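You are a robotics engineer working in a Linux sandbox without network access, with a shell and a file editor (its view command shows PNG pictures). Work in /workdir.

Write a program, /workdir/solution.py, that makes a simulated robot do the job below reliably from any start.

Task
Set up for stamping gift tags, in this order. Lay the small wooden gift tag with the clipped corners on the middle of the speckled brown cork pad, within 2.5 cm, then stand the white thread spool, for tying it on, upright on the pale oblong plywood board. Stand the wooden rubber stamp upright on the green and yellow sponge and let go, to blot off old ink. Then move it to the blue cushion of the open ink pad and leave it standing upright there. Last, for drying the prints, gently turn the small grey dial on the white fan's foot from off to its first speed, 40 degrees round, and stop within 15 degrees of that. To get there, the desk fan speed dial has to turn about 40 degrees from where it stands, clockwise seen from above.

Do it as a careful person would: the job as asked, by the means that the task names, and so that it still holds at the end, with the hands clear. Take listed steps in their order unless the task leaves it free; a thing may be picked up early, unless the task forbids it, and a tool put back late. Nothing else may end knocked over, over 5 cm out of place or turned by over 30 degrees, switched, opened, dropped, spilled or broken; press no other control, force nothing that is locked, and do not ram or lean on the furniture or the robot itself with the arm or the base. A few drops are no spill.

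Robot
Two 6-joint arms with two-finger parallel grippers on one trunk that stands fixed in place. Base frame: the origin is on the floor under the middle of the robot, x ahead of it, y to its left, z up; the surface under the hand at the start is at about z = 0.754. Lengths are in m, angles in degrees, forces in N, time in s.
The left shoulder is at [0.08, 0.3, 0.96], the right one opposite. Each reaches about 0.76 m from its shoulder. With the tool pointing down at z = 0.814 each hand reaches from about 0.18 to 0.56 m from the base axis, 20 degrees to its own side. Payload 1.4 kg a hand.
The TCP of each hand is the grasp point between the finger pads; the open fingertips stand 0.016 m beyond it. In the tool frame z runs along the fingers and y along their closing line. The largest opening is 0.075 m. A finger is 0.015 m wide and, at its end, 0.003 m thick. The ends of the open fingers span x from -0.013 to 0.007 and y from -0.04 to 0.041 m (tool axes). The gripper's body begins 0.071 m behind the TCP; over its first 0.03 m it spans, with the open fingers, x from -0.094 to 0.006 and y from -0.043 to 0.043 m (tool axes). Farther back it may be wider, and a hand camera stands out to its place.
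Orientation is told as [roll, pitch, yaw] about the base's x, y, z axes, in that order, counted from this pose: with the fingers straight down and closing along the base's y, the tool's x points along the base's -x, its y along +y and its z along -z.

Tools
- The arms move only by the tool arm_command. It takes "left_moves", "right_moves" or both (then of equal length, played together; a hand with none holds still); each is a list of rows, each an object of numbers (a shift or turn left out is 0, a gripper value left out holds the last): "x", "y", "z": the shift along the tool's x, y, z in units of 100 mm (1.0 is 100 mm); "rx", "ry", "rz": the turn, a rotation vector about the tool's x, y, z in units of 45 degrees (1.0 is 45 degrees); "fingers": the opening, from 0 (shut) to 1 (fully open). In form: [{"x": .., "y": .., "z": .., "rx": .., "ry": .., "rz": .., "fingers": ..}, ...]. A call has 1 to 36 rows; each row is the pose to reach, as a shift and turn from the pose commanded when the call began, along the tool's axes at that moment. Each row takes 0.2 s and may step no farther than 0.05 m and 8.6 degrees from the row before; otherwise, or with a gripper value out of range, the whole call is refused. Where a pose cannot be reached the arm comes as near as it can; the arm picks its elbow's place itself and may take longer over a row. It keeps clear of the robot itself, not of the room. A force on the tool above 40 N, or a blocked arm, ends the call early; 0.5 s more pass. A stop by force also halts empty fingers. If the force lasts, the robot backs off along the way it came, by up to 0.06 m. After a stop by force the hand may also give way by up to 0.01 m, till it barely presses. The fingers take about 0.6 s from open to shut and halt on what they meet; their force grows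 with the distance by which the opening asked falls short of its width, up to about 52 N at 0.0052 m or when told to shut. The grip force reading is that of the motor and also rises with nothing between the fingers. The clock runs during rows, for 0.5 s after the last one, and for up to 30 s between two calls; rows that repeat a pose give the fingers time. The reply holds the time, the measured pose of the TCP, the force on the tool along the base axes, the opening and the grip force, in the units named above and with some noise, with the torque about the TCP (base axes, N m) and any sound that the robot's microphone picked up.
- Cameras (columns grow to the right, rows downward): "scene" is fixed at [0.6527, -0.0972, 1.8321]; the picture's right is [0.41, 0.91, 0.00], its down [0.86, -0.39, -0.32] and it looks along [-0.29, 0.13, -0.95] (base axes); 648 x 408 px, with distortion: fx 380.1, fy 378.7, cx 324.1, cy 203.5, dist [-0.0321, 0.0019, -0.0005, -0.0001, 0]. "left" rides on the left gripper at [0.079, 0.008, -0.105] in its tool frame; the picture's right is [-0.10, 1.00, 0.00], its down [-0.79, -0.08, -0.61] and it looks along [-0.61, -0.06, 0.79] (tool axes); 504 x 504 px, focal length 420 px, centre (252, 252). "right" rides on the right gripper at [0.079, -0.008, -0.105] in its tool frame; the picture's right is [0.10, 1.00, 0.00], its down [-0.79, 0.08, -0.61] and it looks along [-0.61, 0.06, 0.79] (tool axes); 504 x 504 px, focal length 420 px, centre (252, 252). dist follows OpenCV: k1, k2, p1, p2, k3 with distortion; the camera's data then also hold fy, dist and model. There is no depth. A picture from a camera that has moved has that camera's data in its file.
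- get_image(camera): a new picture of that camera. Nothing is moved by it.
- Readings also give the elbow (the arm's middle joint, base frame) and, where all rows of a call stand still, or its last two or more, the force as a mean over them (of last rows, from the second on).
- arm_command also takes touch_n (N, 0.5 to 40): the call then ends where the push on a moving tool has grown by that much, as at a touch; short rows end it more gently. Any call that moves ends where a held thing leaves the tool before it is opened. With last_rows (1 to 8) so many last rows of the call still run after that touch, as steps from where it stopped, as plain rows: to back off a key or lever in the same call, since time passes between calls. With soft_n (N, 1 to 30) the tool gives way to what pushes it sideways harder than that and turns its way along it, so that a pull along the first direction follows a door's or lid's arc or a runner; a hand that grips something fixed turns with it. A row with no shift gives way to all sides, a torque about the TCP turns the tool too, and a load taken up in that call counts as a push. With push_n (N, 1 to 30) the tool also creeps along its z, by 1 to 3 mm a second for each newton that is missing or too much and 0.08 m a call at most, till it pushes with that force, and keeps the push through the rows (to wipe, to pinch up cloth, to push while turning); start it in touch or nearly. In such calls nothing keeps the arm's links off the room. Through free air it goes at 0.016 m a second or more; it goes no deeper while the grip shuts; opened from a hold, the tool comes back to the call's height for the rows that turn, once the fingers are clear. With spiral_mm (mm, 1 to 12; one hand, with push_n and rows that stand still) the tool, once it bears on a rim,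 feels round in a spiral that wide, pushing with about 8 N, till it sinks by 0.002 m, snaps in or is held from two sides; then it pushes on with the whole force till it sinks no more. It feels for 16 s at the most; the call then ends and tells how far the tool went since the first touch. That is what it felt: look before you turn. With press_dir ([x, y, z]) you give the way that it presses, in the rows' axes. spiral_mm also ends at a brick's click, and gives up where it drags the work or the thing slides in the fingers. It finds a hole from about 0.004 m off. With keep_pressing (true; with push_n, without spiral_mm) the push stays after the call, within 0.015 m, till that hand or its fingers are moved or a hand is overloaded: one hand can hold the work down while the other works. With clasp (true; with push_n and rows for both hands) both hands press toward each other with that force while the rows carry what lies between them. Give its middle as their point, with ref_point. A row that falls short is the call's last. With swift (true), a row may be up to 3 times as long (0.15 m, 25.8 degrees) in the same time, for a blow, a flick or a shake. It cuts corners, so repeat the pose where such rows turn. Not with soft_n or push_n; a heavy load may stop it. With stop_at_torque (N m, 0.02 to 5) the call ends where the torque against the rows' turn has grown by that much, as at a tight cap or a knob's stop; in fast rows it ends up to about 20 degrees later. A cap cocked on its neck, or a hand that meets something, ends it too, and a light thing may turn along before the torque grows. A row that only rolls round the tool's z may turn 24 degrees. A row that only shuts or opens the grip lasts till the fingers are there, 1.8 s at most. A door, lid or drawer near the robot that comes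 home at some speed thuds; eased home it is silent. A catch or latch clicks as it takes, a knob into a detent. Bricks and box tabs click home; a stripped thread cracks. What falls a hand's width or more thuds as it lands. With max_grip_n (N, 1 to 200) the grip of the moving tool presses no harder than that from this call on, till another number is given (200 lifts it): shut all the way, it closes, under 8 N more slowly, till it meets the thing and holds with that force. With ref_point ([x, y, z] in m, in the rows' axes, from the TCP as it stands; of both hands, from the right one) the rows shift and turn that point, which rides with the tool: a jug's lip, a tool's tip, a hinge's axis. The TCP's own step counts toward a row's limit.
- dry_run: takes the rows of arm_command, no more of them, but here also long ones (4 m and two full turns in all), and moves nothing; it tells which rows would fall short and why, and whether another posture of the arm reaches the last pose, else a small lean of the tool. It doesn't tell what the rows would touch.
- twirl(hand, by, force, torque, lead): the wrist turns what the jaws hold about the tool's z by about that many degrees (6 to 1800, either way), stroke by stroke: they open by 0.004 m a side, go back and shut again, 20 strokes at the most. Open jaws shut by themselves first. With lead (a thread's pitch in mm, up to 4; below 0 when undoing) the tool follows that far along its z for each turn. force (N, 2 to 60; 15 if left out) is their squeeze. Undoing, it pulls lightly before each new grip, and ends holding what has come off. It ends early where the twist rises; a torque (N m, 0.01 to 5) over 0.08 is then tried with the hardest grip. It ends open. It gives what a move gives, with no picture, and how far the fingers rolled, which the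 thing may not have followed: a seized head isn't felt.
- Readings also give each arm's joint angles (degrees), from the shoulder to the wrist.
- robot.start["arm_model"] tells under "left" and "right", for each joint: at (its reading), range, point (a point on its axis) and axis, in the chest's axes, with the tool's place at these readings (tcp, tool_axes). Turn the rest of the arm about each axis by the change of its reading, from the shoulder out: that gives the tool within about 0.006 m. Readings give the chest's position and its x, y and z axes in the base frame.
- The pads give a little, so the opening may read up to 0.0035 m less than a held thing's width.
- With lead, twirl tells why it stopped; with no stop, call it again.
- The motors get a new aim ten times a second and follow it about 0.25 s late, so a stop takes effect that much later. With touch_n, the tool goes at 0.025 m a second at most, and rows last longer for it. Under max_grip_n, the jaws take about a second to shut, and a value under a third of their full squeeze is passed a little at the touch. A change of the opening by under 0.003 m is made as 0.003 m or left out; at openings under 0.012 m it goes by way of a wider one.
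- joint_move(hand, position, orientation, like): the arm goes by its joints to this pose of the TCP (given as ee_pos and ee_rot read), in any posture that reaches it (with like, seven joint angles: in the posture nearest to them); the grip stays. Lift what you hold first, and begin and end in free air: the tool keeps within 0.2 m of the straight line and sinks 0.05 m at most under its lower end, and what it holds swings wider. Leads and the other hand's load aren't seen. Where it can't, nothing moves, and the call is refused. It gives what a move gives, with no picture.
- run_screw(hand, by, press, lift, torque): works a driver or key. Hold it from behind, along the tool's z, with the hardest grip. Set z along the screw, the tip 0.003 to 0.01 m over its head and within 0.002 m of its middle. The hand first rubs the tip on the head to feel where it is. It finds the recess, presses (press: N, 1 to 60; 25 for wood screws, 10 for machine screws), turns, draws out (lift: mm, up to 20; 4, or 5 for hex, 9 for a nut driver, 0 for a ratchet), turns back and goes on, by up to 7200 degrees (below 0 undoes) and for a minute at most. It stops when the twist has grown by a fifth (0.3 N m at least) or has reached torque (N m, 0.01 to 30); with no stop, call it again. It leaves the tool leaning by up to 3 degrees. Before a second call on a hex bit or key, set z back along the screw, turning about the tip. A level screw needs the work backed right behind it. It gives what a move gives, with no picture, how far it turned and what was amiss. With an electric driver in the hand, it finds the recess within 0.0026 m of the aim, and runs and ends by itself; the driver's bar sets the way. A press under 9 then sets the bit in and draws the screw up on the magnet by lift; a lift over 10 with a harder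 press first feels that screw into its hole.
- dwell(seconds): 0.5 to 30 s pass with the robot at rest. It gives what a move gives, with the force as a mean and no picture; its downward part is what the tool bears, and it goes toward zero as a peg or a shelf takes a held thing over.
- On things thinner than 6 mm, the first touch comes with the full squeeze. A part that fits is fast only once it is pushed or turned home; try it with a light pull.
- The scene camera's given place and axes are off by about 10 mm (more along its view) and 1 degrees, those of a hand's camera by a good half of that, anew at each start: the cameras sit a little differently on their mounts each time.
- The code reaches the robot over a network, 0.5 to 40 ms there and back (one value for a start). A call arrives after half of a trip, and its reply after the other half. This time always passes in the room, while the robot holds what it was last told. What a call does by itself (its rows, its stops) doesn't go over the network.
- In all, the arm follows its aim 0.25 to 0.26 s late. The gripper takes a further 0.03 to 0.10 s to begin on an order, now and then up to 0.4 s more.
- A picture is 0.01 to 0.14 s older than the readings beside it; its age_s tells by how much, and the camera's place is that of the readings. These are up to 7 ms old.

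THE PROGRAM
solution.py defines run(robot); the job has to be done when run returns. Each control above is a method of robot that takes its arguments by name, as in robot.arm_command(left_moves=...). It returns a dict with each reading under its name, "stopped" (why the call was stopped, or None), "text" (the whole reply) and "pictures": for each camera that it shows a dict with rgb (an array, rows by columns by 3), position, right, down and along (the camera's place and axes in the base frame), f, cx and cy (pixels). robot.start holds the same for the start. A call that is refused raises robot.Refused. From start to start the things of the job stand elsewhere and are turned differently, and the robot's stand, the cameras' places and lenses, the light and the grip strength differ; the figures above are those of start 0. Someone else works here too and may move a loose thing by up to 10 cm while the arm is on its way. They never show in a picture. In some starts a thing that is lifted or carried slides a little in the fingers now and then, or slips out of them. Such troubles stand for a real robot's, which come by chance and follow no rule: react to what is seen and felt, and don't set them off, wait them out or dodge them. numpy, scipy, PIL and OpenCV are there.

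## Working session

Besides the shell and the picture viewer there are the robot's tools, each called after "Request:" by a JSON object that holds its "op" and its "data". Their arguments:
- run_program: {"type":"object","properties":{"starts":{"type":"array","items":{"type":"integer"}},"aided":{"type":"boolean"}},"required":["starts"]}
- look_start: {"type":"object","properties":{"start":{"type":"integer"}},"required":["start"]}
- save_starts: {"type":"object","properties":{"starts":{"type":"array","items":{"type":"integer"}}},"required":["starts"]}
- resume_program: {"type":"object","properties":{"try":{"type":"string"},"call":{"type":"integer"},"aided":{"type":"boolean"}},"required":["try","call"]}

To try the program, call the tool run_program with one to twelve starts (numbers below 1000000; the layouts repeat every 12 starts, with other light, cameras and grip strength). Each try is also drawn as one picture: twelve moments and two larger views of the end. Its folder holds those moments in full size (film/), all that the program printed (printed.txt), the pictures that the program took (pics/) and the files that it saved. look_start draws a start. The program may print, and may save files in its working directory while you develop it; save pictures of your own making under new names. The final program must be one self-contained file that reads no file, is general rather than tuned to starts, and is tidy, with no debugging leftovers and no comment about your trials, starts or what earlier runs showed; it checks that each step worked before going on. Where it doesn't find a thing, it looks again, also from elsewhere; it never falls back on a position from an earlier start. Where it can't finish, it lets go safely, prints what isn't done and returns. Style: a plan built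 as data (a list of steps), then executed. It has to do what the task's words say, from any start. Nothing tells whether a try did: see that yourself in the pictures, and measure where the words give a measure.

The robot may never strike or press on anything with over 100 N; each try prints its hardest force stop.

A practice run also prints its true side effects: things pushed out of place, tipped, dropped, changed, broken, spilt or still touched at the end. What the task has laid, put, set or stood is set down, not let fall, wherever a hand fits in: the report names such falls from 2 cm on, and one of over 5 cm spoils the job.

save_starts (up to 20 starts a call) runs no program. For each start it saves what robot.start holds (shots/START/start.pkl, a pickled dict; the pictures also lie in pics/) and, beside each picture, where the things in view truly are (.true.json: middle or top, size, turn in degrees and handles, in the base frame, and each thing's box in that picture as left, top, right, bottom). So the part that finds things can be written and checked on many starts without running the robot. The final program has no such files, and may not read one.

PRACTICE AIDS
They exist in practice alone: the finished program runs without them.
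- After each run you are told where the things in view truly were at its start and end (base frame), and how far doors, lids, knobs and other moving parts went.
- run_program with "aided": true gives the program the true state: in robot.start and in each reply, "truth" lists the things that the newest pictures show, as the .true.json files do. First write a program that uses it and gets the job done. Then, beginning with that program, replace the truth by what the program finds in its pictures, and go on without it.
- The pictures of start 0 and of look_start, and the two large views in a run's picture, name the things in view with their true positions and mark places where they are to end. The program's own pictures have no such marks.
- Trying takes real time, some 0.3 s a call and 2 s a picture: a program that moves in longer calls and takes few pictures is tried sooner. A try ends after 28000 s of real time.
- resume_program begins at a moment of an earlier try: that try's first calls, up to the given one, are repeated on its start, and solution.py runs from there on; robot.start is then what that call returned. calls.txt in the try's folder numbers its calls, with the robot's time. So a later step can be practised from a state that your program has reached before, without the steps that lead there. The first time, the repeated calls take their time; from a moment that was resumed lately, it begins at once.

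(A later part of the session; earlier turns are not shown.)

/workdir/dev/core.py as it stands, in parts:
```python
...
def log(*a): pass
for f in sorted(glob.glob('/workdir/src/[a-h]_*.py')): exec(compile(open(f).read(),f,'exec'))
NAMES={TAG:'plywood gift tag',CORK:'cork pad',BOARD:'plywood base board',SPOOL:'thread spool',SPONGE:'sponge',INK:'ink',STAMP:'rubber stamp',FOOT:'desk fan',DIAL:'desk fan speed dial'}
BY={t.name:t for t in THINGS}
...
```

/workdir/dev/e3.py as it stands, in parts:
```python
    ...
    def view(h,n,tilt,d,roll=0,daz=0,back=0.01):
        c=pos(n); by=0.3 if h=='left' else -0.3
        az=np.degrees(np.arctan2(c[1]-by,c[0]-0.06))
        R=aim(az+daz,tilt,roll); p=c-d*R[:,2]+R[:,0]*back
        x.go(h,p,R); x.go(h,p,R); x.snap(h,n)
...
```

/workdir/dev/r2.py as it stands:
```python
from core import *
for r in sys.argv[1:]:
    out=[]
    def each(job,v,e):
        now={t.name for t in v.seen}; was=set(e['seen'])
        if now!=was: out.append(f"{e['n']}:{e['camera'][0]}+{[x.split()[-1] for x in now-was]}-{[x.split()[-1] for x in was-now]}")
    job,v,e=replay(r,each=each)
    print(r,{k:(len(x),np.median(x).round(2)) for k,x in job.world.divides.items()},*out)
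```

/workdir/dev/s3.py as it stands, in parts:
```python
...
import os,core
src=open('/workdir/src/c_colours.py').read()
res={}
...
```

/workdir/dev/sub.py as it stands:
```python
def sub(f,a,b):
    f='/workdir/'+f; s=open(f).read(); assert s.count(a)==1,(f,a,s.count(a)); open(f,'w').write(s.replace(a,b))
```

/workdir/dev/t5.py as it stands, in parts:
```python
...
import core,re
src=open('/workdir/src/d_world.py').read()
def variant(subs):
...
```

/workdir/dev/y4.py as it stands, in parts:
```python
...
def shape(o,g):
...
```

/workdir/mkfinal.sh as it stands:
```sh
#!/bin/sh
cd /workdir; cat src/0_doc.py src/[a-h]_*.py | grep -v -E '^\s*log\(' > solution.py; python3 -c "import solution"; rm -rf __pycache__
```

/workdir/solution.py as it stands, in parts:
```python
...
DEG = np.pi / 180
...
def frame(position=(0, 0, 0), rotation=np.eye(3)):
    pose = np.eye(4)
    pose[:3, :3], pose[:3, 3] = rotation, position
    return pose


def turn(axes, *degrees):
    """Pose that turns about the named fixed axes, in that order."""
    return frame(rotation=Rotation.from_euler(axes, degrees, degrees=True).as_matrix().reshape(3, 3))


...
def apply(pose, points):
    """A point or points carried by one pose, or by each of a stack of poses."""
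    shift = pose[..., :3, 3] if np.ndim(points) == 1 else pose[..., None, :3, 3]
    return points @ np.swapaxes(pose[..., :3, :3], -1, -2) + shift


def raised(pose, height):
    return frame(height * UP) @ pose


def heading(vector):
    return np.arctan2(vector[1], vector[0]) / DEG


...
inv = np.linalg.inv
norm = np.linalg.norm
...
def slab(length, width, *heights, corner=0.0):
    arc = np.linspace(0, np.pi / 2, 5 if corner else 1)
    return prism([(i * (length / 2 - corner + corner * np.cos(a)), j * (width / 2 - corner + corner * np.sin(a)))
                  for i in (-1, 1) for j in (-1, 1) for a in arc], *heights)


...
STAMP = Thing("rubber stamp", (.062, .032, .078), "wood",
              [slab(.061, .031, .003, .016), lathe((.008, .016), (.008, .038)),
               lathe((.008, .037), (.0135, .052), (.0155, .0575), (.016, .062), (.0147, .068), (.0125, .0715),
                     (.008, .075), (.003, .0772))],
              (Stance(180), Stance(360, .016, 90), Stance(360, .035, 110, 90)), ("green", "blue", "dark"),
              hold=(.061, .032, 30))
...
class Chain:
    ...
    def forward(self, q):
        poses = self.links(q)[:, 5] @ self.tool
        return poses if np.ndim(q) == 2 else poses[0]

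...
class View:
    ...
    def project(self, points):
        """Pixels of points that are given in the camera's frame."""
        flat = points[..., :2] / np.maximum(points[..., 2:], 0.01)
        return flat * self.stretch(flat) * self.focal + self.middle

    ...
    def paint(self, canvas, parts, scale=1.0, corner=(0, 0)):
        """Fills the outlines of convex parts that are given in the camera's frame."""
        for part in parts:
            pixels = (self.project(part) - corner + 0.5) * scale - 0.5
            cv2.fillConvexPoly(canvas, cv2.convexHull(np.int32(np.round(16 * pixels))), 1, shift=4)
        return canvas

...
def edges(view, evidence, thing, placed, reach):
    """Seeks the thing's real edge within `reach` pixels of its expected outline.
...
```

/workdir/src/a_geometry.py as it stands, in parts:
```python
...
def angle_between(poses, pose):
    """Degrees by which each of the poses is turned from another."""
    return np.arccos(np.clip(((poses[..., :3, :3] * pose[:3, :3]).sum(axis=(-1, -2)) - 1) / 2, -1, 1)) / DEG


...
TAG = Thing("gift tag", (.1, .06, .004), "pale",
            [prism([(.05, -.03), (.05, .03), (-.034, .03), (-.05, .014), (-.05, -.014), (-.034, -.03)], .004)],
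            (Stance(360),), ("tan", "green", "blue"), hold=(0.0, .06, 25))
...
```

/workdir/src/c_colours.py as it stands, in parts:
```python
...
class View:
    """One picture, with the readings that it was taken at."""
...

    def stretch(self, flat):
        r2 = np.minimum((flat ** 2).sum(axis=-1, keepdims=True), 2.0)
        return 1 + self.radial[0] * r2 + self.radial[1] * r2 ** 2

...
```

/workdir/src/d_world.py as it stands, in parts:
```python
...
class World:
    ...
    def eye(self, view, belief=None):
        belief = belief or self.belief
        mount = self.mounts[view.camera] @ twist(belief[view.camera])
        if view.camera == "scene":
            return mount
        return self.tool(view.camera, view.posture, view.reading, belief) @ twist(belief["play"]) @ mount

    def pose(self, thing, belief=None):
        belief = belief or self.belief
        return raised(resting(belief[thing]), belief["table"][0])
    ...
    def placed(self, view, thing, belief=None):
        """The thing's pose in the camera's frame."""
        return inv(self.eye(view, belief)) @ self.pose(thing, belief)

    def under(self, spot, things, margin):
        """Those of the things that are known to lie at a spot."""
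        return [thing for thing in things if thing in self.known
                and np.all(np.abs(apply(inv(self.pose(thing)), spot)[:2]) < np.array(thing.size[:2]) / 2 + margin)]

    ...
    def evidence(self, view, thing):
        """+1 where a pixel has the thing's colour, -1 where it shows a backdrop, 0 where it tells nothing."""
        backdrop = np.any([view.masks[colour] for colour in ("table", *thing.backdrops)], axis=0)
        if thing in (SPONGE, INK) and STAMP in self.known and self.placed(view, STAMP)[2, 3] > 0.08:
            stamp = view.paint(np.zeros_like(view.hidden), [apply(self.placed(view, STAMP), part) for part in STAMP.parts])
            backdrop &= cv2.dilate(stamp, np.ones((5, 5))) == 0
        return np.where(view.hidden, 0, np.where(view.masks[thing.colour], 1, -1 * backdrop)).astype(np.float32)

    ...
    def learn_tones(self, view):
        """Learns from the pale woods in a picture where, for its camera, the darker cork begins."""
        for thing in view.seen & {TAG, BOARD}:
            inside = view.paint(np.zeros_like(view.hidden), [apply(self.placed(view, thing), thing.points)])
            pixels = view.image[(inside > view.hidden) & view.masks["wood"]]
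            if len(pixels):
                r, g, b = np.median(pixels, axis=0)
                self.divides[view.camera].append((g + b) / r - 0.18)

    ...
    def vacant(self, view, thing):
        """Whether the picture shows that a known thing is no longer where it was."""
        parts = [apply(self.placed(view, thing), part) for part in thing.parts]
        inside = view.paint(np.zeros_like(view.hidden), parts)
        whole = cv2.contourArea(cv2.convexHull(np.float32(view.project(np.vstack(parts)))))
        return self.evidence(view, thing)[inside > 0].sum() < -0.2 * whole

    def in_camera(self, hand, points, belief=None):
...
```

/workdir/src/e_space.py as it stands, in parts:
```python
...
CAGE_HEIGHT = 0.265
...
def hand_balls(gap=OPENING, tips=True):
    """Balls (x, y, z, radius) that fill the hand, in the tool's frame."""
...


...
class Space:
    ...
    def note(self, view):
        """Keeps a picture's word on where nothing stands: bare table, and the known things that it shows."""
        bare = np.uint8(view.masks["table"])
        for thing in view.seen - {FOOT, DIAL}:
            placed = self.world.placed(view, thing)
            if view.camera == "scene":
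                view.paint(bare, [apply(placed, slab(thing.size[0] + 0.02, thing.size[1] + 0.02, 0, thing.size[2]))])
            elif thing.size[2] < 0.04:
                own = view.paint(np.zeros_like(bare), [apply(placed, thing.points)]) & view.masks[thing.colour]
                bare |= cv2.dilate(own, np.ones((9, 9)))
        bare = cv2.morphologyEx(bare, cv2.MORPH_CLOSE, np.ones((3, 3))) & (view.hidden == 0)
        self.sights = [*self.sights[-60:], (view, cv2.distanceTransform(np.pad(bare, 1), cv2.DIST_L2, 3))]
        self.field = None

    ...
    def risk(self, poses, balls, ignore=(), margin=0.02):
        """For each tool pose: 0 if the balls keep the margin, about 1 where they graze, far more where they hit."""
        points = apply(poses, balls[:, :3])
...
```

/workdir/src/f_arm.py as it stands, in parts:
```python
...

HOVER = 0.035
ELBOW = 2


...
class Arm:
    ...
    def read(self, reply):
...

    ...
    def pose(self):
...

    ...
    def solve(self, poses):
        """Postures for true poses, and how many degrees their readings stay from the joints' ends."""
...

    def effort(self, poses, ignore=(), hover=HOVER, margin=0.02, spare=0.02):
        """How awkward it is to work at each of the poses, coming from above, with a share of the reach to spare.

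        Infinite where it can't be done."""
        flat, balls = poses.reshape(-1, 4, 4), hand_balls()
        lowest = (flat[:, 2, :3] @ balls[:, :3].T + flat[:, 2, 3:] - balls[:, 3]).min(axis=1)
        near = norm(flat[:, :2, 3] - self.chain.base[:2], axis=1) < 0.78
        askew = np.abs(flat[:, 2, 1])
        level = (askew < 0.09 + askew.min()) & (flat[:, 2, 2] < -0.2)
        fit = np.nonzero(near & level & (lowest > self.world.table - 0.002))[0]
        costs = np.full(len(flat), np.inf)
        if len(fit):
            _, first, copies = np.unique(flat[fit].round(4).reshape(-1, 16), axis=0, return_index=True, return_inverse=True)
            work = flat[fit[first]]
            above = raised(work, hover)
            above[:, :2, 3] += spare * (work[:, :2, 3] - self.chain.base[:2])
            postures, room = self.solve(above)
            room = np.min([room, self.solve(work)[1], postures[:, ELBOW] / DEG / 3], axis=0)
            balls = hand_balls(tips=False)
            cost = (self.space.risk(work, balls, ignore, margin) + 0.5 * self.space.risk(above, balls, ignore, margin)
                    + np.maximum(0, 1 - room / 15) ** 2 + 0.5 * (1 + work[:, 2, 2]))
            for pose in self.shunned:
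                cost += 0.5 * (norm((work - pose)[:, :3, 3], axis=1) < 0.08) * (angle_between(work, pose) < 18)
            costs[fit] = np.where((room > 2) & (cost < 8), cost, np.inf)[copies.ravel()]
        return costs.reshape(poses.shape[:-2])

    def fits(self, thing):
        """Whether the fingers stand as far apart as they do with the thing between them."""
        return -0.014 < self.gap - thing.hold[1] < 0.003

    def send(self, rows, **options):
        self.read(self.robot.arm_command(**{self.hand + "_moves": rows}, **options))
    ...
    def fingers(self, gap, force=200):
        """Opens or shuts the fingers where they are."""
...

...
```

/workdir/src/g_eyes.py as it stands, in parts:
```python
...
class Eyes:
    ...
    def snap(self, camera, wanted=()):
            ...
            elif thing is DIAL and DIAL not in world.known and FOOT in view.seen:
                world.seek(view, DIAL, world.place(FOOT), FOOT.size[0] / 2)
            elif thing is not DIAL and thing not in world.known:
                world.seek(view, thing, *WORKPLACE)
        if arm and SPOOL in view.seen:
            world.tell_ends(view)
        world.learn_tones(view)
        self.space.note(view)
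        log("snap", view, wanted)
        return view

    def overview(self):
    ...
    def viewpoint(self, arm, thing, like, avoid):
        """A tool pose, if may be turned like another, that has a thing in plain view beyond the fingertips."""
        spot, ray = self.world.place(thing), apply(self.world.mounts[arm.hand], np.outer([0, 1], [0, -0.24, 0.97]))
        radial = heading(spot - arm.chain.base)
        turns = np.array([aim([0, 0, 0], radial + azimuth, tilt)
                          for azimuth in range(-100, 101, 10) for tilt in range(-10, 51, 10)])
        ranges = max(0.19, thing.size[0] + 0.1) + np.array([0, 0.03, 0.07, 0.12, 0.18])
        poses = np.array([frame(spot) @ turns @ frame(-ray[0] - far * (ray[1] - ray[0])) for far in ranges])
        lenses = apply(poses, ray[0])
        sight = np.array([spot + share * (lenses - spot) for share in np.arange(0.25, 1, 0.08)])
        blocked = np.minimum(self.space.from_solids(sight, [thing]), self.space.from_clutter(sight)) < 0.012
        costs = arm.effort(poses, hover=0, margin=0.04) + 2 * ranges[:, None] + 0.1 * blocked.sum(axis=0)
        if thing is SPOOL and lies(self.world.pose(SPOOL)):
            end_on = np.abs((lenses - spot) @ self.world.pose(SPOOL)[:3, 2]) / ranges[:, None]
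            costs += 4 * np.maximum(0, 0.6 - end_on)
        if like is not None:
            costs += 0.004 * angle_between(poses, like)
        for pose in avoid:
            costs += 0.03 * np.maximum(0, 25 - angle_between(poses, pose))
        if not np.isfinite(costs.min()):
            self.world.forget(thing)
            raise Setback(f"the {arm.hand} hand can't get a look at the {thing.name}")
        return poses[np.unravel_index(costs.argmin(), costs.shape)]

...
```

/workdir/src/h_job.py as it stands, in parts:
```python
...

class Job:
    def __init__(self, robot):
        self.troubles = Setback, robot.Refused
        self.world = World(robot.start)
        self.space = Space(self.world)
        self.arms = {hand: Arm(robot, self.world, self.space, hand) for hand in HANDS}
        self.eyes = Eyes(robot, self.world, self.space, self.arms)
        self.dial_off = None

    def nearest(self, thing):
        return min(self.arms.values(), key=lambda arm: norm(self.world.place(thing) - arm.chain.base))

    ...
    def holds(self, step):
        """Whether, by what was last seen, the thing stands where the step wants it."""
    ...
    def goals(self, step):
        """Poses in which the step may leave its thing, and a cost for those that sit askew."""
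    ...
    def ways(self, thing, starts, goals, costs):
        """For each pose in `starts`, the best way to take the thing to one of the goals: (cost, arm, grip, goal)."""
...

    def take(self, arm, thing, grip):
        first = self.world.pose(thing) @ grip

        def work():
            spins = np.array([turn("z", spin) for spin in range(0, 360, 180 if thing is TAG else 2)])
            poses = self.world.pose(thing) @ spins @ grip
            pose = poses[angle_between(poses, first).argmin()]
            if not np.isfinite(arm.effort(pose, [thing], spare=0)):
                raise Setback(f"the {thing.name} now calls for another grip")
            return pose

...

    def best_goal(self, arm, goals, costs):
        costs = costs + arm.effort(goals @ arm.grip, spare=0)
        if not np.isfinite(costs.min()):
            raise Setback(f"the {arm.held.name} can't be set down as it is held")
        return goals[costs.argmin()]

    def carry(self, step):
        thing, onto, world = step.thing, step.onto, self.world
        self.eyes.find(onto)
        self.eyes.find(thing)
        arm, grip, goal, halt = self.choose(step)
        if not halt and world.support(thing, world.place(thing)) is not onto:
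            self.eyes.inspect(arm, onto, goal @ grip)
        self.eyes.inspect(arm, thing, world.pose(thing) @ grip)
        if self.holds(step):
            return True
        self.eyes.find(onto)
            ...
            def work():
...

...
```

```bash
cd /workdir; awk 'length>120{print NR": "$0}' solution.py
```

```text
510:             stamp = view.paint(np.zeros_like(view.hidden), [apply(self.placed(view, STAMP), part) for part in STAMP.parts])
532:         """What speaks against a find: it has fallen, is far out or in a new place, is another thing, or proved false."""
582:             points, pixels, normals, telling, total = edges(view, evidence, thing, self.placed(view, thing, after), reach)
793:                 local = apply(inv(frame([*dial[:2], world.table + CAGE_HEIGHT]) @ turn("z", heading(foot - dial))), points)
867:             _, first, copies = np.unique(flat[fit].round(4).reshape(-1, 16), axis=0, return_index=True, return_inverse=True)
894:         dense = np.vstack([np.linspace(a, b, 8, endpoint=False) for a, b in zip(postures, postures[1:])] + [postures[-1:]])
897:         effort = np.maximum(norm(steps[:, :3, 3], axis=1) / pace, Rotation.from_matrix(steps[:, :3, :3]).magnitude() / DEG / 5.5)
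901:         readings = self.chain.forward(np.column_stack([np.interp(stops, run, joint) for joint in dense.T]) - self.offsets)
967:                 vias = [raised(pose, max(0, level - pose[2, 3])) for pose in (start, frame(side * across) @ middle, goal)]
1134:             detour = norm((poses - hover)[:, :3, 3] * [1, 1, 3], axis=1) + norm((poses - arm.pose)[:, :3, 3], axis=1) / 2
1135:             costs = arm.effort(poses, hover=0) + self.space.risk(poses, arm.balls) + 3 * detour - 4 * np.minimum(shown, 0.65)
1223:         spots = np.array([[x, y, self.world.table] for x in np.arange(0.25, 0.56, 0.02) for y in np.arange(-0.3, 0.41, 0.02)])
1246:                         best[index] = totals[index, choice], arm, holds[usable][choice], goals[there[:, choice].argmin()]
1260:         halted = self.ways(thing, start, rests, rest_costs + [way[0] for way in self.ways(thing, rests, goals, costs)])[0]
```

```bash
cd /workdir/dev; python3 - <<'E'
from sub import sub
sub('src/d_world.py','''            stamp = view.paint(np.zeros_like(view.hidden), [apply(self.placed(view, STAMP), part) for part in STAMP.parts])
            backdrop &= cv2.dilate(stamp, np.ones((5, 5))) == 0
''','''            backdrop &= cv2.dilate(self.silhouette(view, STAMP), np.ones((5, 5))) == 0
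''')
sub('src/d_world.py','''    def under(self, spot, things, margin):''','''    def silhouette(self, view, thing):
        """The pixels that a known thing covers."""
        return view.paint(np.zeros_like(view.hidden), [apply(self.placed(view, thing), part) for part in thing.parts])

    def under(self, spot, things, margin):''')
sub('src/d_world.py','''            inside = view.paint(np.zeros_like(view.hidden), [apply(self.placed(view, thing), thing.points)])
            pixels = view.image[(inside > view.hidden) & view.masks["wood"]]
''','''            pixels = view.image[(self.silhouette(view, thing) > view.hidden) & view.masks["wood"]]
''')
sub('src/d_world.py','''        parts = [apply(self.placed(view, thing), part) for part in thing.parts]
        inside = view.paint(np.zeros_like(view.hidden), parts)
        whole = cv2.contourArea(cv2.convexHull(np.float32(view.project(np.vstack(parts)))))
        return self.evidence(view, thing)[inside > 0].sum() < -0.2 * whole
''','''        whole = cv2.contourArea(cv2.convexHull(np.float32(view.project(apply(self.placed(view, thing), thing.points)))))
        return self.evidence(view, thing)[self.silhouette(view, thing) > 0].sum() < -0.2 * whole
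''')
sub('src/e_space.py','''            placed = self.world.placed(view, thing)
            if view.camera == "scene":
                view.paint(bare, [apply(placed, slab(thing.size[0] + 0.02, thing.size[1] + 0.02, 0, thing.size[2]))])
            elif thing.size[2] < 0.04:
                own = view.paint(np.zeros_like(bare), [apply(placed, thing.points)]) & view.masks[thing.colour]
                bare |= cv2.dilate(own, np.ones((9, 9)))
''','''            if view.camera == "scene":
                box = slab(thing.size[0] + 0.02, thing.size[1] + 0.02, 0, thing.size[2])
                view.paint(bare, [apply(self.world.placed(view, thing), box)])
            elif thing.size[2] < 0.04:
                bare |= cv2.dilate(self.world.silhouette(view, thing) & view.masks[thing.colour], np.ones((9, 9)))
''')
sub('src/d_world.py','''"""What speaks against a find: it has fallen, is far out or in a new place, is another thing, or proved false."""''','''"""What speaks against a find: it has fallen, is far out, has moved, is another thing, or proved false."""''')
sub('src/d_world.py','''            points, pixels, normals, telling, total = edges(view, evidence, thing, self.placed(view, thing, after), reach)
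''','''            placed = self.placed(view, thing, after)
            points, pixels, normals, telling, total = edges(view, evidence, thing, placed, reach)
''')
sub('src/e_space.py','''                local = apply(inv(frame([*dial[:2], world.table + CAGE_HEIGHT]) @ turn("z", heading(foot - dial))), points)
''','''                cage = frame([*dial[:2], world.table + CAGE_HEIGHT]) @ turn("z", heading(foot - dial))
                local = apply(inv(cage), points)
''')
sub('src/f_arm.py','''            _, first, copies = np.unique(flat[fit].round(4).reshape(-1, 16), axis=0, return_index=True, return_inverse=True)
''','''            keys = flat[fit].round(4).reshape(-1, 16)
            _, first, copies = np.unique(keys, axis=0, return_index=True, return_inverse=True)
''')
sub('src/f_arm.py','''        dense = np.vstack([np.linspace(a, b, 8, endpoint=False) for a, b in zip(postures, postures[1:])] + [postures[-1:]])
''','''        legs = [np.linspace(a, b, 8, endpoint=False) for a, b in zip(postures, postures[1:])]
        dense = np.vstack([*legs, postures[-1]])
''')
sub('src/f_arm.py','''        effort = np.maximum(norm(steps[:, :3, 3], axis=1) / pace, Rotation.from_matrix(steps[:, :3, :3]).magnitude() / DEG / 5.5)
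        run = np.r_[0, np.cumsum(effort + 1e-9)]
''','''        turns = Rotation.from_matrix(steps[:, :3, :3]).magnitude() / DEG
        run = np.r_[0, np.cumsum(np.maximum(norm(steps[:, :3, 3], axis=1) / pace, turns / ROW_TURN) + 1e-9)]
''')
sub('src/f_arm.py','''HOVER = 0.035
ELBOW = 2
''','''HOVER = 0.035       # how high a hand waits over its work
ROW_TURN = 5.5      # degrees that the tool turns in one row at most
ELBOW = 2           # the elbow's place among the joints
''')
sub('src/f_arm.py','''        readings = self.chain.forward(np.column_stack([np.interp(stops, run, joint) for joint in dense.T]) - self.offsets)
''','''        timed = np.column_stack([np.interp(stops, run, joint) for joint in dense.T])
        readings = self.chain.forward(timed - self.offsets)
''')
sub('src/f_arm.py','''                vias = [raised(pose, max(0, level - pose[2, 3])) for pose in (start, frame(side * across) @ middle, goal)]
''','''                corners = start, frame(side * across) @ middle, goal
                vias = [raised(pose, max(0, level - pose[2, 3])) for pose in corners]
''')
sub('src/g_eyes.py','''            detour = norm((poses - hover)[:, :3, 3] * [1, 1, 3], axis=1) + norm((poses - arm.pose)[:, :3, 3], axis=1) / 2
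            costs = arm.effort(poses, hover=0) + self.space.risk(poses, arm.balls) + 3 * detour - 4 * np.minimum(shown, 0.65)
''','''            costs = (arm.effort(poses, hover=0) + self.space.risk(poses, arm.balls) - 4 * np.minimum(shown, 0.65)
                     + 3 * norm((poses - hover)[:, :3, 3] * [1, 1, 3], axis=1)
                     + 1.5 * norm((poses - arm.pose)[:, :3, 3], axis=1))
''')
sub('src/h_job.py','''        spots = np.array([[x, y, self.world.table] for x in np.arange(0.25, 0.56, 0.02) for y in np.arange(-0.3, 0.41, 0.02)])
''','''        spots = np.array([[x, y, self.world.table]
                          for x in np.arange(0.25, 0.56, 0.02) for y in np.arange(-0.3, 0.41, 0.02)])
''')
sub('src/h_job.py','''                        best[index] = totals[index, choice], arm, holds[usable][choice], goals[there[:, choice].argmin()]
''','''                        goal = goals[there[:, choice].argmin()]
                        best[index] = totals[index, choice], arm, holds[usable][choice], goal
''')
sub('src/h_job.py','''        halted = self.ways(thing, start, rests, rest_costs + [way[0] for way in self.ways(thing, rests, goals, costs)])[0]
''','''        onward = [way[0] for way in self.ways(thing, rests, goals, costs)]
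        halted = self.ways(thing, start, rests, rest_costs + onward)[0]
''')
sub('src/h_job.py','''        self.troubles = Setback, robot.Refused
''','''        self.troubles = Setback, robot.Refused, ValueError, cv2.error     # the last two: a fit that has gone astray
''')
sub('src/h_job.py','''class Job:
''','''class Job:
    """Carries out the steps of a plan."""

''')
sub('src/h_job.py','''    def take(self, arm, thing, grip):
''','''    def take(self, arm, thing, grip):
        """Picks a thing up with a grip, and checks that it is between the fingers."""
''')
sub('src/h_job.py','''    def carry(self, step):
''','''    def carry(self, step):
        """Brings a thing to its place; says whether it is then seen to stand there."""
''')
sub('src/h_job.py','''    def best_goal(self, arm, goals, costs):
''','''    def best_goal(self, arm, goals, costs):
        """The goal that is easiest to reach with the held thing."""
''')
sub('src/g_eyes.py','''"""A tool pose, if may be turned like another, that has a thing in plain view beyond the fingertips."""''','''"""A tool pose that has a thing in plain view, turned much like `like` and unlike those in `avoid`."""''')
E
cd ..; sh mkfinal.sh; awk 'length>120{print NR": "$0}' solution.py; cd dev; python3 r2.py 029_start41 029_start58
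```

```text
029_start41 {'left': (12, np.float64(1.62)), 'right': (6, np.float64(1.38)), 'scene': (7, np.float64(1.39))}
029_start58 {'left': (7, np.float64(1.42)), 'right': (3, np.float64(1.46)), 'scene': (5, np.float64(1.39))}
```

Request:
{"op": "run_program", "data": {"starts": [100,101,102,103,104,105,106,107,108,109,110,111]}}

```text
start 100: the program ran to its end; ended at 404 s after 197 calls; force stops 0; side effects: none; picture: runs/034_start100/film.png
truly, at the start (base frame, m): plywood gift tag middle [0.454, 0.106, 0.762], turned -90.0 degrees; cork pad middle [0.391, 0.315, 0.769], turned 136.0 degrees; thread spool middle [0.288, 0.291, 0.781], turned -99.0 degrees; plywood base board middle [0.57, 0.273, 0.764], turned -92.0 degrees; rubber stamp middle [0.436, -0.181, 0.799], turned -20.0 degrees; sponge middle [0.322, 0.03, 0.776]; ink top [0.564, 0.14, 0.774], turned -90.0 degrees; desk fan speed dial middle [0.665, -0.18, 0.807], turned to 0.0 degrees (shut 0.0, open 120.0); ice-cream stick middle [0.519, 0.455, 0.806], turned -65.0 degrees; rough wood block middle [0.512, 0.478, 0.782], turned -77.0 degrees; ink pad middle [0.6, 0.14, 0.768], turned -90.0 degrees; hot glue gun middle [0.515, -0.054, 0.81], turned 142.0 degrees; desk fan vanes middle [0.693, -0.18, 1.025], turned to 0.0 degrees (shut 0.0, open 180.0); desk fan middle [0.735, -0.18, 0.959], turned -90.0 degrees; marker pen middle [0.745, 0.29, 0.769], turned -104.0 degrees; art brush middle [0.68, -0.56, 0.865], turned -80.0 degrees
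truly, at the end (base frame, m): plywood gift tag middle [0.391, 0.317, 0.78], turned -43.0 degrees; cork pad middle [0.396, 0.32, 0.769], turned 136.0 degrees; thread spool middle [0.575, 0.274, 0.79], turned -104.0 degrees; plywood base board middle [0.57, 0.273, 0.764], turned -92.0 degrees; rubber stamp middle [0.568, 0.138, 0.813], turned -89.0 degrees; sponge middle [0.322, 0.03, 0.776]; ink top [0.564, 0.14, 0.774], turned -90.0 degrees; desk fan speed dial middle [0.665, -0.18, 0.807], turned to 43.4 degrees (shut 0.0, open 120.0); ice-cream stick middle [0.519, 0.455, 0.806], turned -65.0 degrees; rough wood block middle [0.512, 0.478, 0.782], turned -77.0 degrees; art brush middle [0.68, -0.56, 0.865], turned -80.0 degrees
truly, parts that move: desk fan speed dial turns from 0 (shut) to 120 (open) degrees: 0 at the start, 0 to 43.4 on the way, 43.4 at the end; desk fan vanes turns from 0 (shut) to 180 (open) degrees: 0 at the start, 0 to 45885.1 on the way, 45885.1 at the end; glue gun switch slides from 0 (shut) to 8 (open) mm: 0 at the start, 0 to 0 on the way, 0 at the end; glue gun trigger slides from 0 (shut) to 12 (open) mm: -0 at the start, -0 to -0 on the way, -0 at the end
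Done: put the gift tag on the cork pad.
Done: put the thread spool on the plywood board.
Done: put the rubber stamp on the sponge.
Done: put the rubber stamp on the ink cushion.
Done: turn the speed dial by 40 degrees.

start 101: the simulator could not run this start; take another

start 102: the program ran to its end; ended at 453 s after 208 calls; force stops 0; side effects: none; picture: runs/034_start102/film.png
truly, at the start (base frame, m): plywood gift tag middle [0.406, 0.052, 0.762], turned -90.0 degrees; cork pad middle [0.417, 0.272, 0.769], turned -149.0 degrees; thread spool middle [0.375, 0.179, 0.781], turned 91.0 degrees; plywood base board middle [0.63, 0.251, 0.764], turned 92.0 degrees; rubber stamp middle [0.31, -0.153, 0.799], turned 66.0 degrees; sponge middle [0.26, -0.01, 0.776]; ink top [0.558, 0.031, 0.774], turned -8.0 degrees; desk fan speed dial middle [0.665, -0.23, 0.807], turned to 0.0 degrees (shut 0.0, open 120.0); ice-cream stick middle [0.519, 0.405, 0.806], turned -65.0 degrees; drawing pin middle [0.516, 0.44, 0.81], turned -70.0 degrees; rough wood block middle [0.512, 0.428, 0.782], turned -77.0 degrees; hot glue gun middle [0.515, -0.104, 0.81], turned 142.0 degrees; glue gun trigger middle [0.521, -0.108, 0.799], slid to -0.0 (shut 0.0, open 0.012); ink pad middle [0.563, 0.067, 0.768], turned -8.0 degrees; desk fan vanes middle [0.693, -0.23, 1.025], turned to 0.0 degrees (shut 0.0, open 180.0); desk fan middle [0.735, -0.23, 0.959], turned -90.0 degrees
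truly, at the end (base frame, m): plywood gift tag middle [0.417, 0.278, 0.78], turned 32.0 degrees; cork pad middle [0.417, 0.274, 0.769], turned -149.0 degrees; thread spool middle [0.633, 0.251, 0.79], turned 12.0 degrees; plywood base board middle [0.63, 0.251, 0.764], turned 92.0 degrees; rubber stamp middle [0.562, 0.028, 0.813], turned -8.0 degrees; sponge middle [0.258, -0.009, 0.776]; ink top [0.559, 0.03, 0.774], turned -8.0 degrees; desk fan speed dial middle [0.665, -0.23, 0.807], turned to 43.7 degrees (shut 0.0, open 120.0); rough wood block middle [0.512, 0.428, 0.782], turned -77.0 degrees; ice-cream stick middle [0.519, 0.405, 0.806], turned -65.0 degrees; art brush middle [0.68, -0.61, 0.865], turned -80.0 degrees; chequered paper vanes middle [0.53, 0.815, 0.769], its own corners [[0.421, 0.866, 0.765], [0.479, 0.706, 0.764], [0.536, 0.812, 0.765], [0.581, 0.924, 0.764]], 79% lying open
truly, parts that move: desk fan speed dial turns from 0 (shut) to 120 (open) degrees: 0 at the start, 0 to 43.7 on the way, 43.7 at the end; glue gun trigger slides from 0 (shut) to 12 (open) mm: -0 at the start, -0 to -0 on the way, -0 at the end; desk fan vanes turns from 0 (shut) to 180 (open) degrees: 0 at the start, 0 to 43737.3 on the way, 43737.3 at the end; glue gun switch slides from 0 (shut) to 8 (open) mm: 0 at the start, 0 to 0 on the way, 0 at the end
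Done: put the gift tag on the cork pad.
Done: put the thread spool on the plywood board.
Done: put the rubber stamp on the sponge.
Done: put the rubber stamp on the ink cushion.
Done: turn the speed dial by 40 degrees.

start 103: the simulator could not run this start; take another

start 104: the program ran to its end; ended at 394 s after 204 calls; force stops 0; side effects: none; picture: runs/034_start104/film.png
truly, at the start (base frame, m): plywood gift tag middle [0.431, 0.106, 0.762], turned -90.0 degrees; cork pad middle [0.418, 0.305, 0.769], turned 157.0 degrees; thread spool middle [0.365, 0.138, 0.781], turned 77.0 degrees; plywood base board middle [0.561, 0.315, 0.764], turned -179.0 degrees; rubber stamp middle [0.417, -0.249, 0.799], turned -57.0 degrees; sponge middle [0.237, -0.028, 0.776]; ink top [0.585, 0.157, 0.774], turned -111.0 degrees; desk fan speed dial middle [0.665, -0.18, 0.807], turned to 0.0 degrees (shut 0.0, open 120.0); ice-cream stick middle [0.519, 0.455, 0.806], turned -65.0 degrees; rough wood block middle [0.512, 0.478, 0.782], turned -77.0 degrees; hot glue gun middle [0.515, -0.054, 0.81], turned 142.0 degrees; ink pad middle [0.619, 0.144, 0.768], turned -111.0 degrees; desk fan vanes middle [0.693, -0.18, 1.025], turned to 0.0 degrees (shut 0.0, open 180.0); desk fan middle [0.735, -0.18, 0.959], turned -90.0 degrees; marker pen middle [0.745, 0.29, 0.769], turned -104.0 degrees; art brush middle [0.68, -0.56, 0.865], turned -80.0 degrees
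truly, at the end (base frame, m): plywood gift tag middle [0.356, 0.309, 0.78], turned -26.0 degrees; cork pad middle [0.357, 0.312, 0.769], turned 154.0 degrees; thread spool middle [0.562, 0.316, 0.79], turned -102.0 degrees; plywood base board middle [0.561, 0.315, 0.764], turned -179.0 degrees; rubber stamp middle [0.589, 0.156, 0.813], turned 68.0 degrees; sponge middle [0.236, -0.028, 0.776]; ink top [0.585, 0.157, 0.774], turned -111.0 degrees; desk fan speed dial middle [0.665, -0.18, 0.807], turned to 42.7 degrees (shut 0.0, open 120.0); ice-cream stick middle [0.519, 0.455, 0.806], turned -65.0 degrees; rough wood block middle [0.512, 0.478, 0.782], turned -77.0 degrees; art brush middle [0.68, -0.56, 0.865], turned -80.0 degrees
truly, parts that move: desk fan speed dial turns from 0 (shut) to 120 (open) degrees: 0 at the start, 0 to 42.7 on the way, 42.7 at the end; desk fan vanes turns from 0 (shut) to 180 (open) degrees: 0 at the start, 0 to 41968.3 on the way, 41968.3 at the end; glue gun switch slides from 0 (shut) to 8 (open) mm: 0 at the start, 0 to 0 on the way, 0 at the end; glue gun trigger slides from 0 (shut) to 12 (open) mm: -0 at the start, -0 to -0 on the way, -0 at the end
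Done: put the gift tag on the cork pad.
Done: put the thread spool on the plywood board.
Done: put the rubber stamp on the sponge.
Done: put the rubber stamp on the ink cushion.
Done: turn the speed dial by 40 degrees.

start 105: the program ran to its end; ended at 422 s after 192 calls; force stops 0; side effects: none; picture: runs/034_start105/film.png
truly, at the start (base frame, m): plywood gift tag middle [0.476, 0.137, 0.762], turned -90.0 degrees; cork pad middle [0.446, 0.32, 0.769], turned -85.0 degrees; thread spool middle [0.369, 0.186, 0.781], turned 32.0 degrees; plywood base board middle [0.584, 0.295, 0.764], turned 141.0 degrees; rubber stamp middle [0.294, -0.066, 0.799], turned 173.0 degrees; sponge middle [0.289, 0.031, 0.776]; ink top [0.599, 0.108, 0.775], turned -75.0 degrees; desk fan speed dial middle [0.665, -0.18, 0.807], turned to 0.0 degrees (shut 0.0, open 120.0); ice-cream stick middle [0.519, 0.455, 0.806], turned -65.0 degrees; rough wood block middle [0.512, 0.478, 0.782], turned -77.0 degrees; hot glue gun middle [0.515, -0.054, 0.81], turned 142.0 degrees; ink pad middle [0.634, 0.117, 0.771], turned -75.0 degrees; desk fan vanes middle [0.693, -0.18, 1.025], turned to 0.0 degrees (shut 0.0, open 180.0); desk fan middle [0.735, -0.18, 0.959], turned -90.0 degrees; marker pen middle [0.745, 0.29, 0.769], turned -104.0 degrees; art brush middle [0.68, -0.56, 0.865], turned -80.0 degrees
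truly, at the end (base frame, m): plywood gift tag middle [0.444, 0.321, 0.78], turned -84.0 degrees; cork pad middle [0.444, 0.321, 0.769], turned -84.0 degrees; thread spool middle [0.585, 0.298, 0.79], turned 34.0 degrees; plywood base board middle [0.584, 0.295, 0.764], turned 141.0 degrees; rubber stamp middle [0.598, 0.111, 0.814], turned -75.0 degrees; sponge middle [0.288, 0.032, 0.776]; ink top [0.6, 0.107, 0.775], turned -75.0 degrees; desk fan speed dial middle [0.665, -0.18, 0.807], turned to 43.2 degrees (shut 0.0, open 120.0); ice-cream stick middle [0.519, 0.455, 0.806], turned -65.0 degrees; rough wood block middle [0.512, 0.478, 0.782], turned -77.0 degrees; art brush middle [0.68, -0.56, 0.865], turned -80.0 degrees
truly, parts that move: desk fan speed dial turns from 0 (shut) to 120 (open) degrees: 0 at the start, 0 to 43.2 on the way, 43.2 at the end; desk fan vanes turns from 0 (shut) to 180 (open) degrees: 0 at the start, 0 to 42777 on the way, 42777 at the end; glue gun switch slides from 0 (shut) to 8 (open) mm: 0 at the start, 0 to 0 on the way, 0 at the end; glue gun trigger slides from 0 (shut) to 12 (open) mm: -0 at the start, -0 to -0 on the way, -0 at the end
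Done: put the gift tag on the cork pad.
Done: put the thread spool on the plywood board.
Done: put the rubber stamp on the sponge.
Done: put the rubber stamp on the ink cushion.
Done: turn the speed dial by 40 degrees.

start 106: the simulator could not run this start; take another

start 107: the simulator could not run this start; take another

start 108: the program ran to its end; ended at 453 s after 193 calls; force stops 0; side effects: none; picture: runs/034_start108/film.png
truly, at the start (base frame, m): plywood gift tag middle [0.442, 0.158, 0.762], turned -90.0 degrees; cork pad middle [0.407, 0.273, 0.769], turned -99.0 degrees; thread spool middle [0.267, 0.217, 0.781], turned -157.0 degrees; plywood base board middle [0.637, 0.373, 0.764], turned 75.0 degrees; rubber stamp middle [0.269, -0.205, 0.799], turned -136.0 degrees; sponge middle [0.279, -0.114, 0.776]; ink top [0.705, 0.174, 0.774], turned 117.0 degrees; desk fan speed dial middle [0.665, -0.18, 0.807], turned to 0.0 degrees (shut 0.0, open 120.0); ice-cream stick middle [0.519, 0.455, 0.806], turned -65.0 degrees; rough wood block middle [0.512, 0.478, 0.782], turned -77.0 degrees; hot glue gun middle [0.515, -0.054, 0.81], turned 142.0 degrees; ink pad middle [0.673, 0.158, 0.768], turned 117.0 degrees; desk fan vanes middle [0.693, -0.18, 1.025], turned to 0.0 degrees (shut 0.0, open 180.0); desk fan middle [0.735, -0.18, 0.959], turned -90.0 degrees; marker pen middle [0.745, 0.29, 0.769], turned -104.0 degrees; pin tin middle [0.775, 0.47, 0.768], turned -90.0 degrees
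truly, at the end (base frame, m): plywood gift tag middle [0.335, 0.317, 0.78], turned 81.0 degrees; cork pad middle [0.334, 0.318, 0.769], turned -100.0 degrees; thread spool middle [0.639, 0.374, 0.79], turned -44.0 degrees; plywood base board middle [0.637, 0.373, 0.764], turned 75.0 degrees; rubber stamp middle [0.698, 0.178, 0.813], turned -72.0 degrees; sponge middle [0.276, -0.113, 0.776]; ink top [0.706, 0.174, 0.774], turned 117.0 degrees; desk fan speed dial middle [0.665, -0.18, 0.807], turned to 43.2 degrees (shut 0.0, open 120.0); rough wood block middle [0.512, 0.478, 0.782], turned -77.0 degrees; ice-cream stick middle [0.519, 0.455, 0.806], turned -65.0 degrees
truly, parts that move: desk fan speed dial turns from 0 (shut) to 120 (open) degrees: 0 at the start, 0 to 43.2 on the way, 43.2 at the end; desk fan vanes turns from 0 (shut) to 180 (open) degrees: 0 at the start, 0 to 43080.3 on the way, 43080.3 at the end; glue gun trigger slides from 0 (shut) to 12 (open) mm: -0 at the start, -0 to -0 on the way, -0 at the end; glue gun switch slides from 0 (shut) to 8 (open) mm: 0 at the start, 0 to 0 on the way, 0 at the end
Done: put the gift tag on the cork pad.
Done: put the thread spool on the plywood board.
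Done: put the rubber stamp on the sponge.
Done: put the rubber stamp on the ink cushion.
Done: turn the speed dial by 40 degrees.

start 109: the simulator could not run this start; take another

start 110: the simulator could not run this start; take another

start 111: the program ran to its end; ended at 406 s after 207 calls; force stops 0; side effects: none; picture: runs/034_start111/film.png
truly, at the start (base frame, m): plywood gift tag middle [0.411, 0.097, 0.762], turned -90.0 degrees; cork pad middle [0.45, 0.293, 0.769], turned 51.0 degrees; thread spool middle [0.355, 0.298, 0.781], turned -55.0 degrees; plywood base board middle [0.636, 0.356, 0.764], turned 86.0 degrees; rubber stamp middle [0.338, -0.234, 0.799], turned -175.0 degrees; sponge middle [0.236, -0.067, 0.776]; ink top [0.55, 0.124, 0.774], turned -91.0 degrees; desk fan speed dial middle [0.665, -0.18, 0.807], turned to 0.0 degrees (shut 0.0, open 120.0); ice-cream stick middle [0.519, 0.455, 0.806], turned -65.0 degrees; rough wood block middle [0.512, 0.478, 0.782], turned -77.0 degrees; ink pad middle [0.586, 0.123, 0.768], turned -91.0 degrees; hot glue gun middle [0.515, -0.054, 0.81], turned 142.0 degrees; desk fan vanes middle [0.693, -0.18, 1.025], turned to 0.0 degrees (shut 0.0, open 180.0); desk fan middle [0.735, -0.18, 0.959], turned -90.0 degrees; marker pen middle [0.745, 0.29, 0.769], turned -104.0 degrees; art brush middle [0.68, -0.56, 0.865], turned -80.0 degrees
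truly, at the end (base frame, m): plywood gift tag middle [0.448, 0.297, 0.78], turned 51.0 degrees; cork pad middle [0.45, 0.295, 0.769], turned 51.0 degrees; thread spool middle [0.64, 0.358, 0.79], turned -79.0 degrees; plywood base board middle [0.636, 0.356, 0.764], turned 86.0 degrees; rubber stamp middle [0.55, 0.126, 0.813], turned 92.0 degrees; sponge middle [0.236, -0.073, 0.776]; ink top [0.55, 0.124, 0.774], turned -91.0 degrees; desk fan speed dial middle [0.665, -0.18, 0.807], turned to 43.1 degrees (shut 0.0, open 120.0); rough wood block middle [0.512, 0.478, 0.782], turned -77.0 degrees; ice-cream stick middle [0.519, 0.455, 0.806], turned -65.0 degrees; art brush middle [0.68, -0.56, 0.865], turned -80.0 degrees
truly, parts that move: desk fan speed dial turns from 0 (shut) to 120 (open) degrees: 0 at the start, 0 to 43.1 on the way, 43.1 at the end; desk fan vanes turns from 0 (shut) to 180 (open) degrees: 0 at the start, 0 to 41867.3 on the way, 41867.3 at the end; glue gun switch slides from 0 (shut) to 8 (open) mm: 0 at the start, 0 to 0 on the way, 0 at the end; glue gun trigger slides from 0 (shut) to 12 (open) mm: -0 at the start, -0 to -0 on the way, -0 at the end
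Done: put the gift tag on the cork pad.
Done: put the thread spool on the plywood board.
Done: put the rubber stamp on the sponge.
Done: put the rubber stamp on the ink cushion.
Done: turn the speed dial by 40 degrees.
```

```bash
cd /workdir; for s in 101 103 106 107 109 110; do echo "== $s"; ls -la runs/034_start$s | tail -n +4 | head; tail -n 3 runs/034_start$s/calls.txt runs/034_start$s/printed.txt 2>/dev/null; done; free -m; df -h /workdir /tmp | cat; du -sh runs; head -12 runs/034_start102/calls.txt; head -12 runs/031_start41/calls.txt
```

```text
== 101
drwxr-xr-x   2 agent agent 12288 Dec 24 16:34 .link
drwxr-xr-x   2 agent agent  4096 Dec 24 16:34 pics
-rw-r--r--   1 agent agent   131 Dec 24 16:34 printed.txt
-rw-r--r--   1 agent agent 77039 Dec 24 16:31 solution.py
==> runs/034_start101/printed.txt <==
Done: put the gift tag on the cork pad.
Done: put the thread spool on the plywood board.
Done: put the rubber stamp on the sponge.
== 103
drwxr-xr-x   2 agent agent 12288 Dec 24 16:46 .link
drwxr-xr-x   2 agent agent  4096 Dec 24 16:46 pics
-rw-r--r--   1 agent agent   178 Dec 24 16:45 printed.txt
-rw-r--r--   1 agent agent 77039 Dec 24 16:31 solution.py
==> runs/034_start103/printed.txt <==
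Done: put the thread spool on the plywood board.
Done: put the rubber stamp on the sponge.
Done: put the rubber stamp on the ink cushion.
== 106
drwxr-xr-x   2 agent agent  4096 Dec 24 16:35 .link
drwxr-xr-x   2 agent agent  4096 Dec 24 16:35 pics
-rw-r--r--   1 agent agent    89 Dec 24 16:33 printed.txt
-rw-r--r--   1 agent agent 77039 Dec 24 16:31 solution.py
==> runs/034_start106/printed.txt <==
Done: put the gift tag on the cork pad.
Done: put the thread spool on the plywood board.
== 107
drwxr-xr-x   2 agent agent 12288 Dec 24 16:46 .link
drwxr-xr-x   2 agent agent  4096 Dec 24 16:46 pics
-rw-r--r--   1 agent agent   190 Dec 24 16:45 printed.txt
-rw-r--r--   1 agent agent 77039 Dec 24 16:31 solution.py
==> runs/034_start107/printed.txt <==
Done: put the thread spool on the plywood board.
Done: put the rubber stamp on the sponge.
Setback: the rubber stamp can't be set down as it is held.
== 109
drwxr-xr-x   2 agent agent 12288 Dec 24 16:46 .link
drwxr-xr-x   2 agent agent  4096 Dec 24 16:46 pics
-rw-r--r--   1 agent agent   131 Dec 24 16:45 printed.txt
-rw-r--r--   1 agent agent 77039 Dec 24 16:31 solution.py
==> runs/034_start109/printed.txt <==
Done: put the gift tag on the cork pad.
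Done: put the thread spool on the plywood board.
Done: put the rubber stamp on the sponge.
== 110
drwxr-xr-x   2 agent agent 12288 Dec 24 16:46 .link
drwxr-xr-x   2 agent agent  4096 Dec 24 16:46 pics
-rw-r--r--   1 agent agent   131 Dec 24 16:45 printed.txt
-rw-r--r--   1 agent agent 77039 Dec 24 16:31 solution.py
==> runs/034_start110/printed.txt <==
Done: put the gift tag on the cork pad.
Done: put the thread spool on the plywood board.
Done: put the rubber stamp on the sponge.
               total        used        free      shared  buff/cache   available
Mem:            3984         368        3306          13         541        3616
Swap:              0           0           0
Filesystem      Size  Used Avail Use% Mounted on
/dev/vda        252G  5.4G   76G   7% /
/dev/vda        252G  5.4G   76G   7% /
3.8G	runs
1 3.4 s arm_command
2 6.8 s arm_command
3 6.8 s get_image
4 14.5 s arm_command
5 14.5 s get_image
6 16.5 s arm_command
7 16.5 s get_image
8 18.8 s arm_command
9 18.8 s get_image
10 21.5 s arm_command
11 21.6 s get_image
12 25.6 s arm_command
1 3.5 s arm_command
2 6.9 s arm_command
3 6.9 s get_image
4 14.9 s arm_command
5 15.0 s get_image
6 16.9 s arm_command
7 16.9 s get_image
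8 19.2 s arm_command
9 19.2 s get_image
10 21.9 s arm_command
11 22.0 s get_image
12 25.8 s arm_command
```

```bash
cd /workdir/dev; python3 - <<'E'
from sub import sub
sub('src/c_colours.py','''    def stretch(self, flat):''','''    def shed(self):
        """Frees the memory of the pixels; what is left tells where the camera looked."""
        self.lens = self.image = self.masks = None

    def stretch(self, flat):''')
sub('src/e_space.py','''        self.sights = [*self.sights[-60:], (view, cv2.distanceTransform(np.pad(bare, 1), cv2.DIST_L2, 3))]
''','''        self.sights = [*self.sights[-60:], (view, np.float16(cv2.distanceTransform(np.pad(bare, 1), cv2.DIST_L2, 3)))]
''')
sub('src/g_eyes.py','''        log("snap", view, wanted)
''','''        log("snap", view, wanted)
        view.shed()
''')
s=open('/workdir/src/f_arm.py').read()
a=s.index("    def effort("); b=s.index("    def fits(")
s=s[:a]+'''    def effort(self, poses, ignore=(), hover=HOVER, margin=0.02, spare=0.02):
        """How awkward it is to work at each of the poses, coming from above, with a share of the reach to spare.

        Infinite where it can't be done."""
        def rate(work):
            above = raised(work, hover)
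            above[:, :2, 3] += spare * (work[:, :2, 3] - self.chain.base[:2])
            postures, room = self.solve(above)
            room = np.min([room, self.solve(work)[1], postures[:, ELBOW] / DEG / 3], axis=0)
            balls = hand_balls(tips=False)
            cost = (self.space.risk(work, balls, ignore, margin) + 0.5 * self.space.risk(above, balls, ignore, margin)
                    + np.maximum(0, 1 - room / 15) ** 2 + 0.5 * (1 + work[:, 2, 2]))
            for pose in self.shunned:
                cost += 0.5 * (norm((work - pose)[:, :3, 3], axis=1) < 0.08) * (angle_between(work, pose) < 18)
            return np.where((room > 2) & (cost < 8), cost, np.inf)

        flat = poses.reshape(-1, 4, 4)
        askew = np.abs(flat[:, 2, 1])
        near = norm(flat[:, :2, 3] - self.chain.base[:2], axis=1) < 0.78
        fit = np.nonzero(near & (askew < 0.09 + askew.min()) & (flat[:, 2, 2] < -0.2))[0]
        for ball in hand_balls():
            fit = fit[flat[fit, 2] @ np.r_[ball[:3], 1] - ball[3] > self.world.table - 0.002]
        costs = np.full(len(flat), np.inf)
        if len(fit):
            keys = np.float32(flat[fit, :3].round(4)).reshape(-1, 12)
            _, first, copies = np.unique(keys, axis=0, return_index=True, return_inverse=True)
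            blocks = np.array_split(fit[first], 1 + len(first) // 1500)
            costs[fit] = np.concatenate([rate(flat[block]) for block in blocks])[copies.ravel()]
        return costs.reshape(poses.shape[:-2])

'''+s[b:]
open('/workdir/src/f_arm.py','w').write(s)
s=open('core.py').read()
s=s.replace("NAMES={TAG","if 'KEEP' in __import__('os').environ: View.shed=lambda s:None\nNAMES={TAG",1)
open('core.py','w').write(s)
E
python3 mem.py 029_start58; cd ..; sh mk.sh; rm -rf runs/00* runs/01* runs/034*/.link
```

```text
import 80
survey now 9 peak 31 rss 111 cpu 11.2
carve now 12 peak 29 rss 125 cpu 11.4
choose gift tag now 12 peak 13 rss 125 cpu 11.7
choose thread spool now 12 peak 21 rss 125 cpu 13.3
choose rubber stamp now 12 peak 37 rss 138 cpu 17.7
rests now 12 peak 15 rss 138 cpu 17.8
onward now 31 peak 94 rss 148 cpu 28.9
halted now 31 peak 56 rss 134 cpu 34.7
viewpoint now 31 peak 37 rss 137 cpu 35.2
whole now 68 peak 83 rss 184 cpu 55.2
carve now 71 peak 88 rss 202 cpu 56.0
202
```

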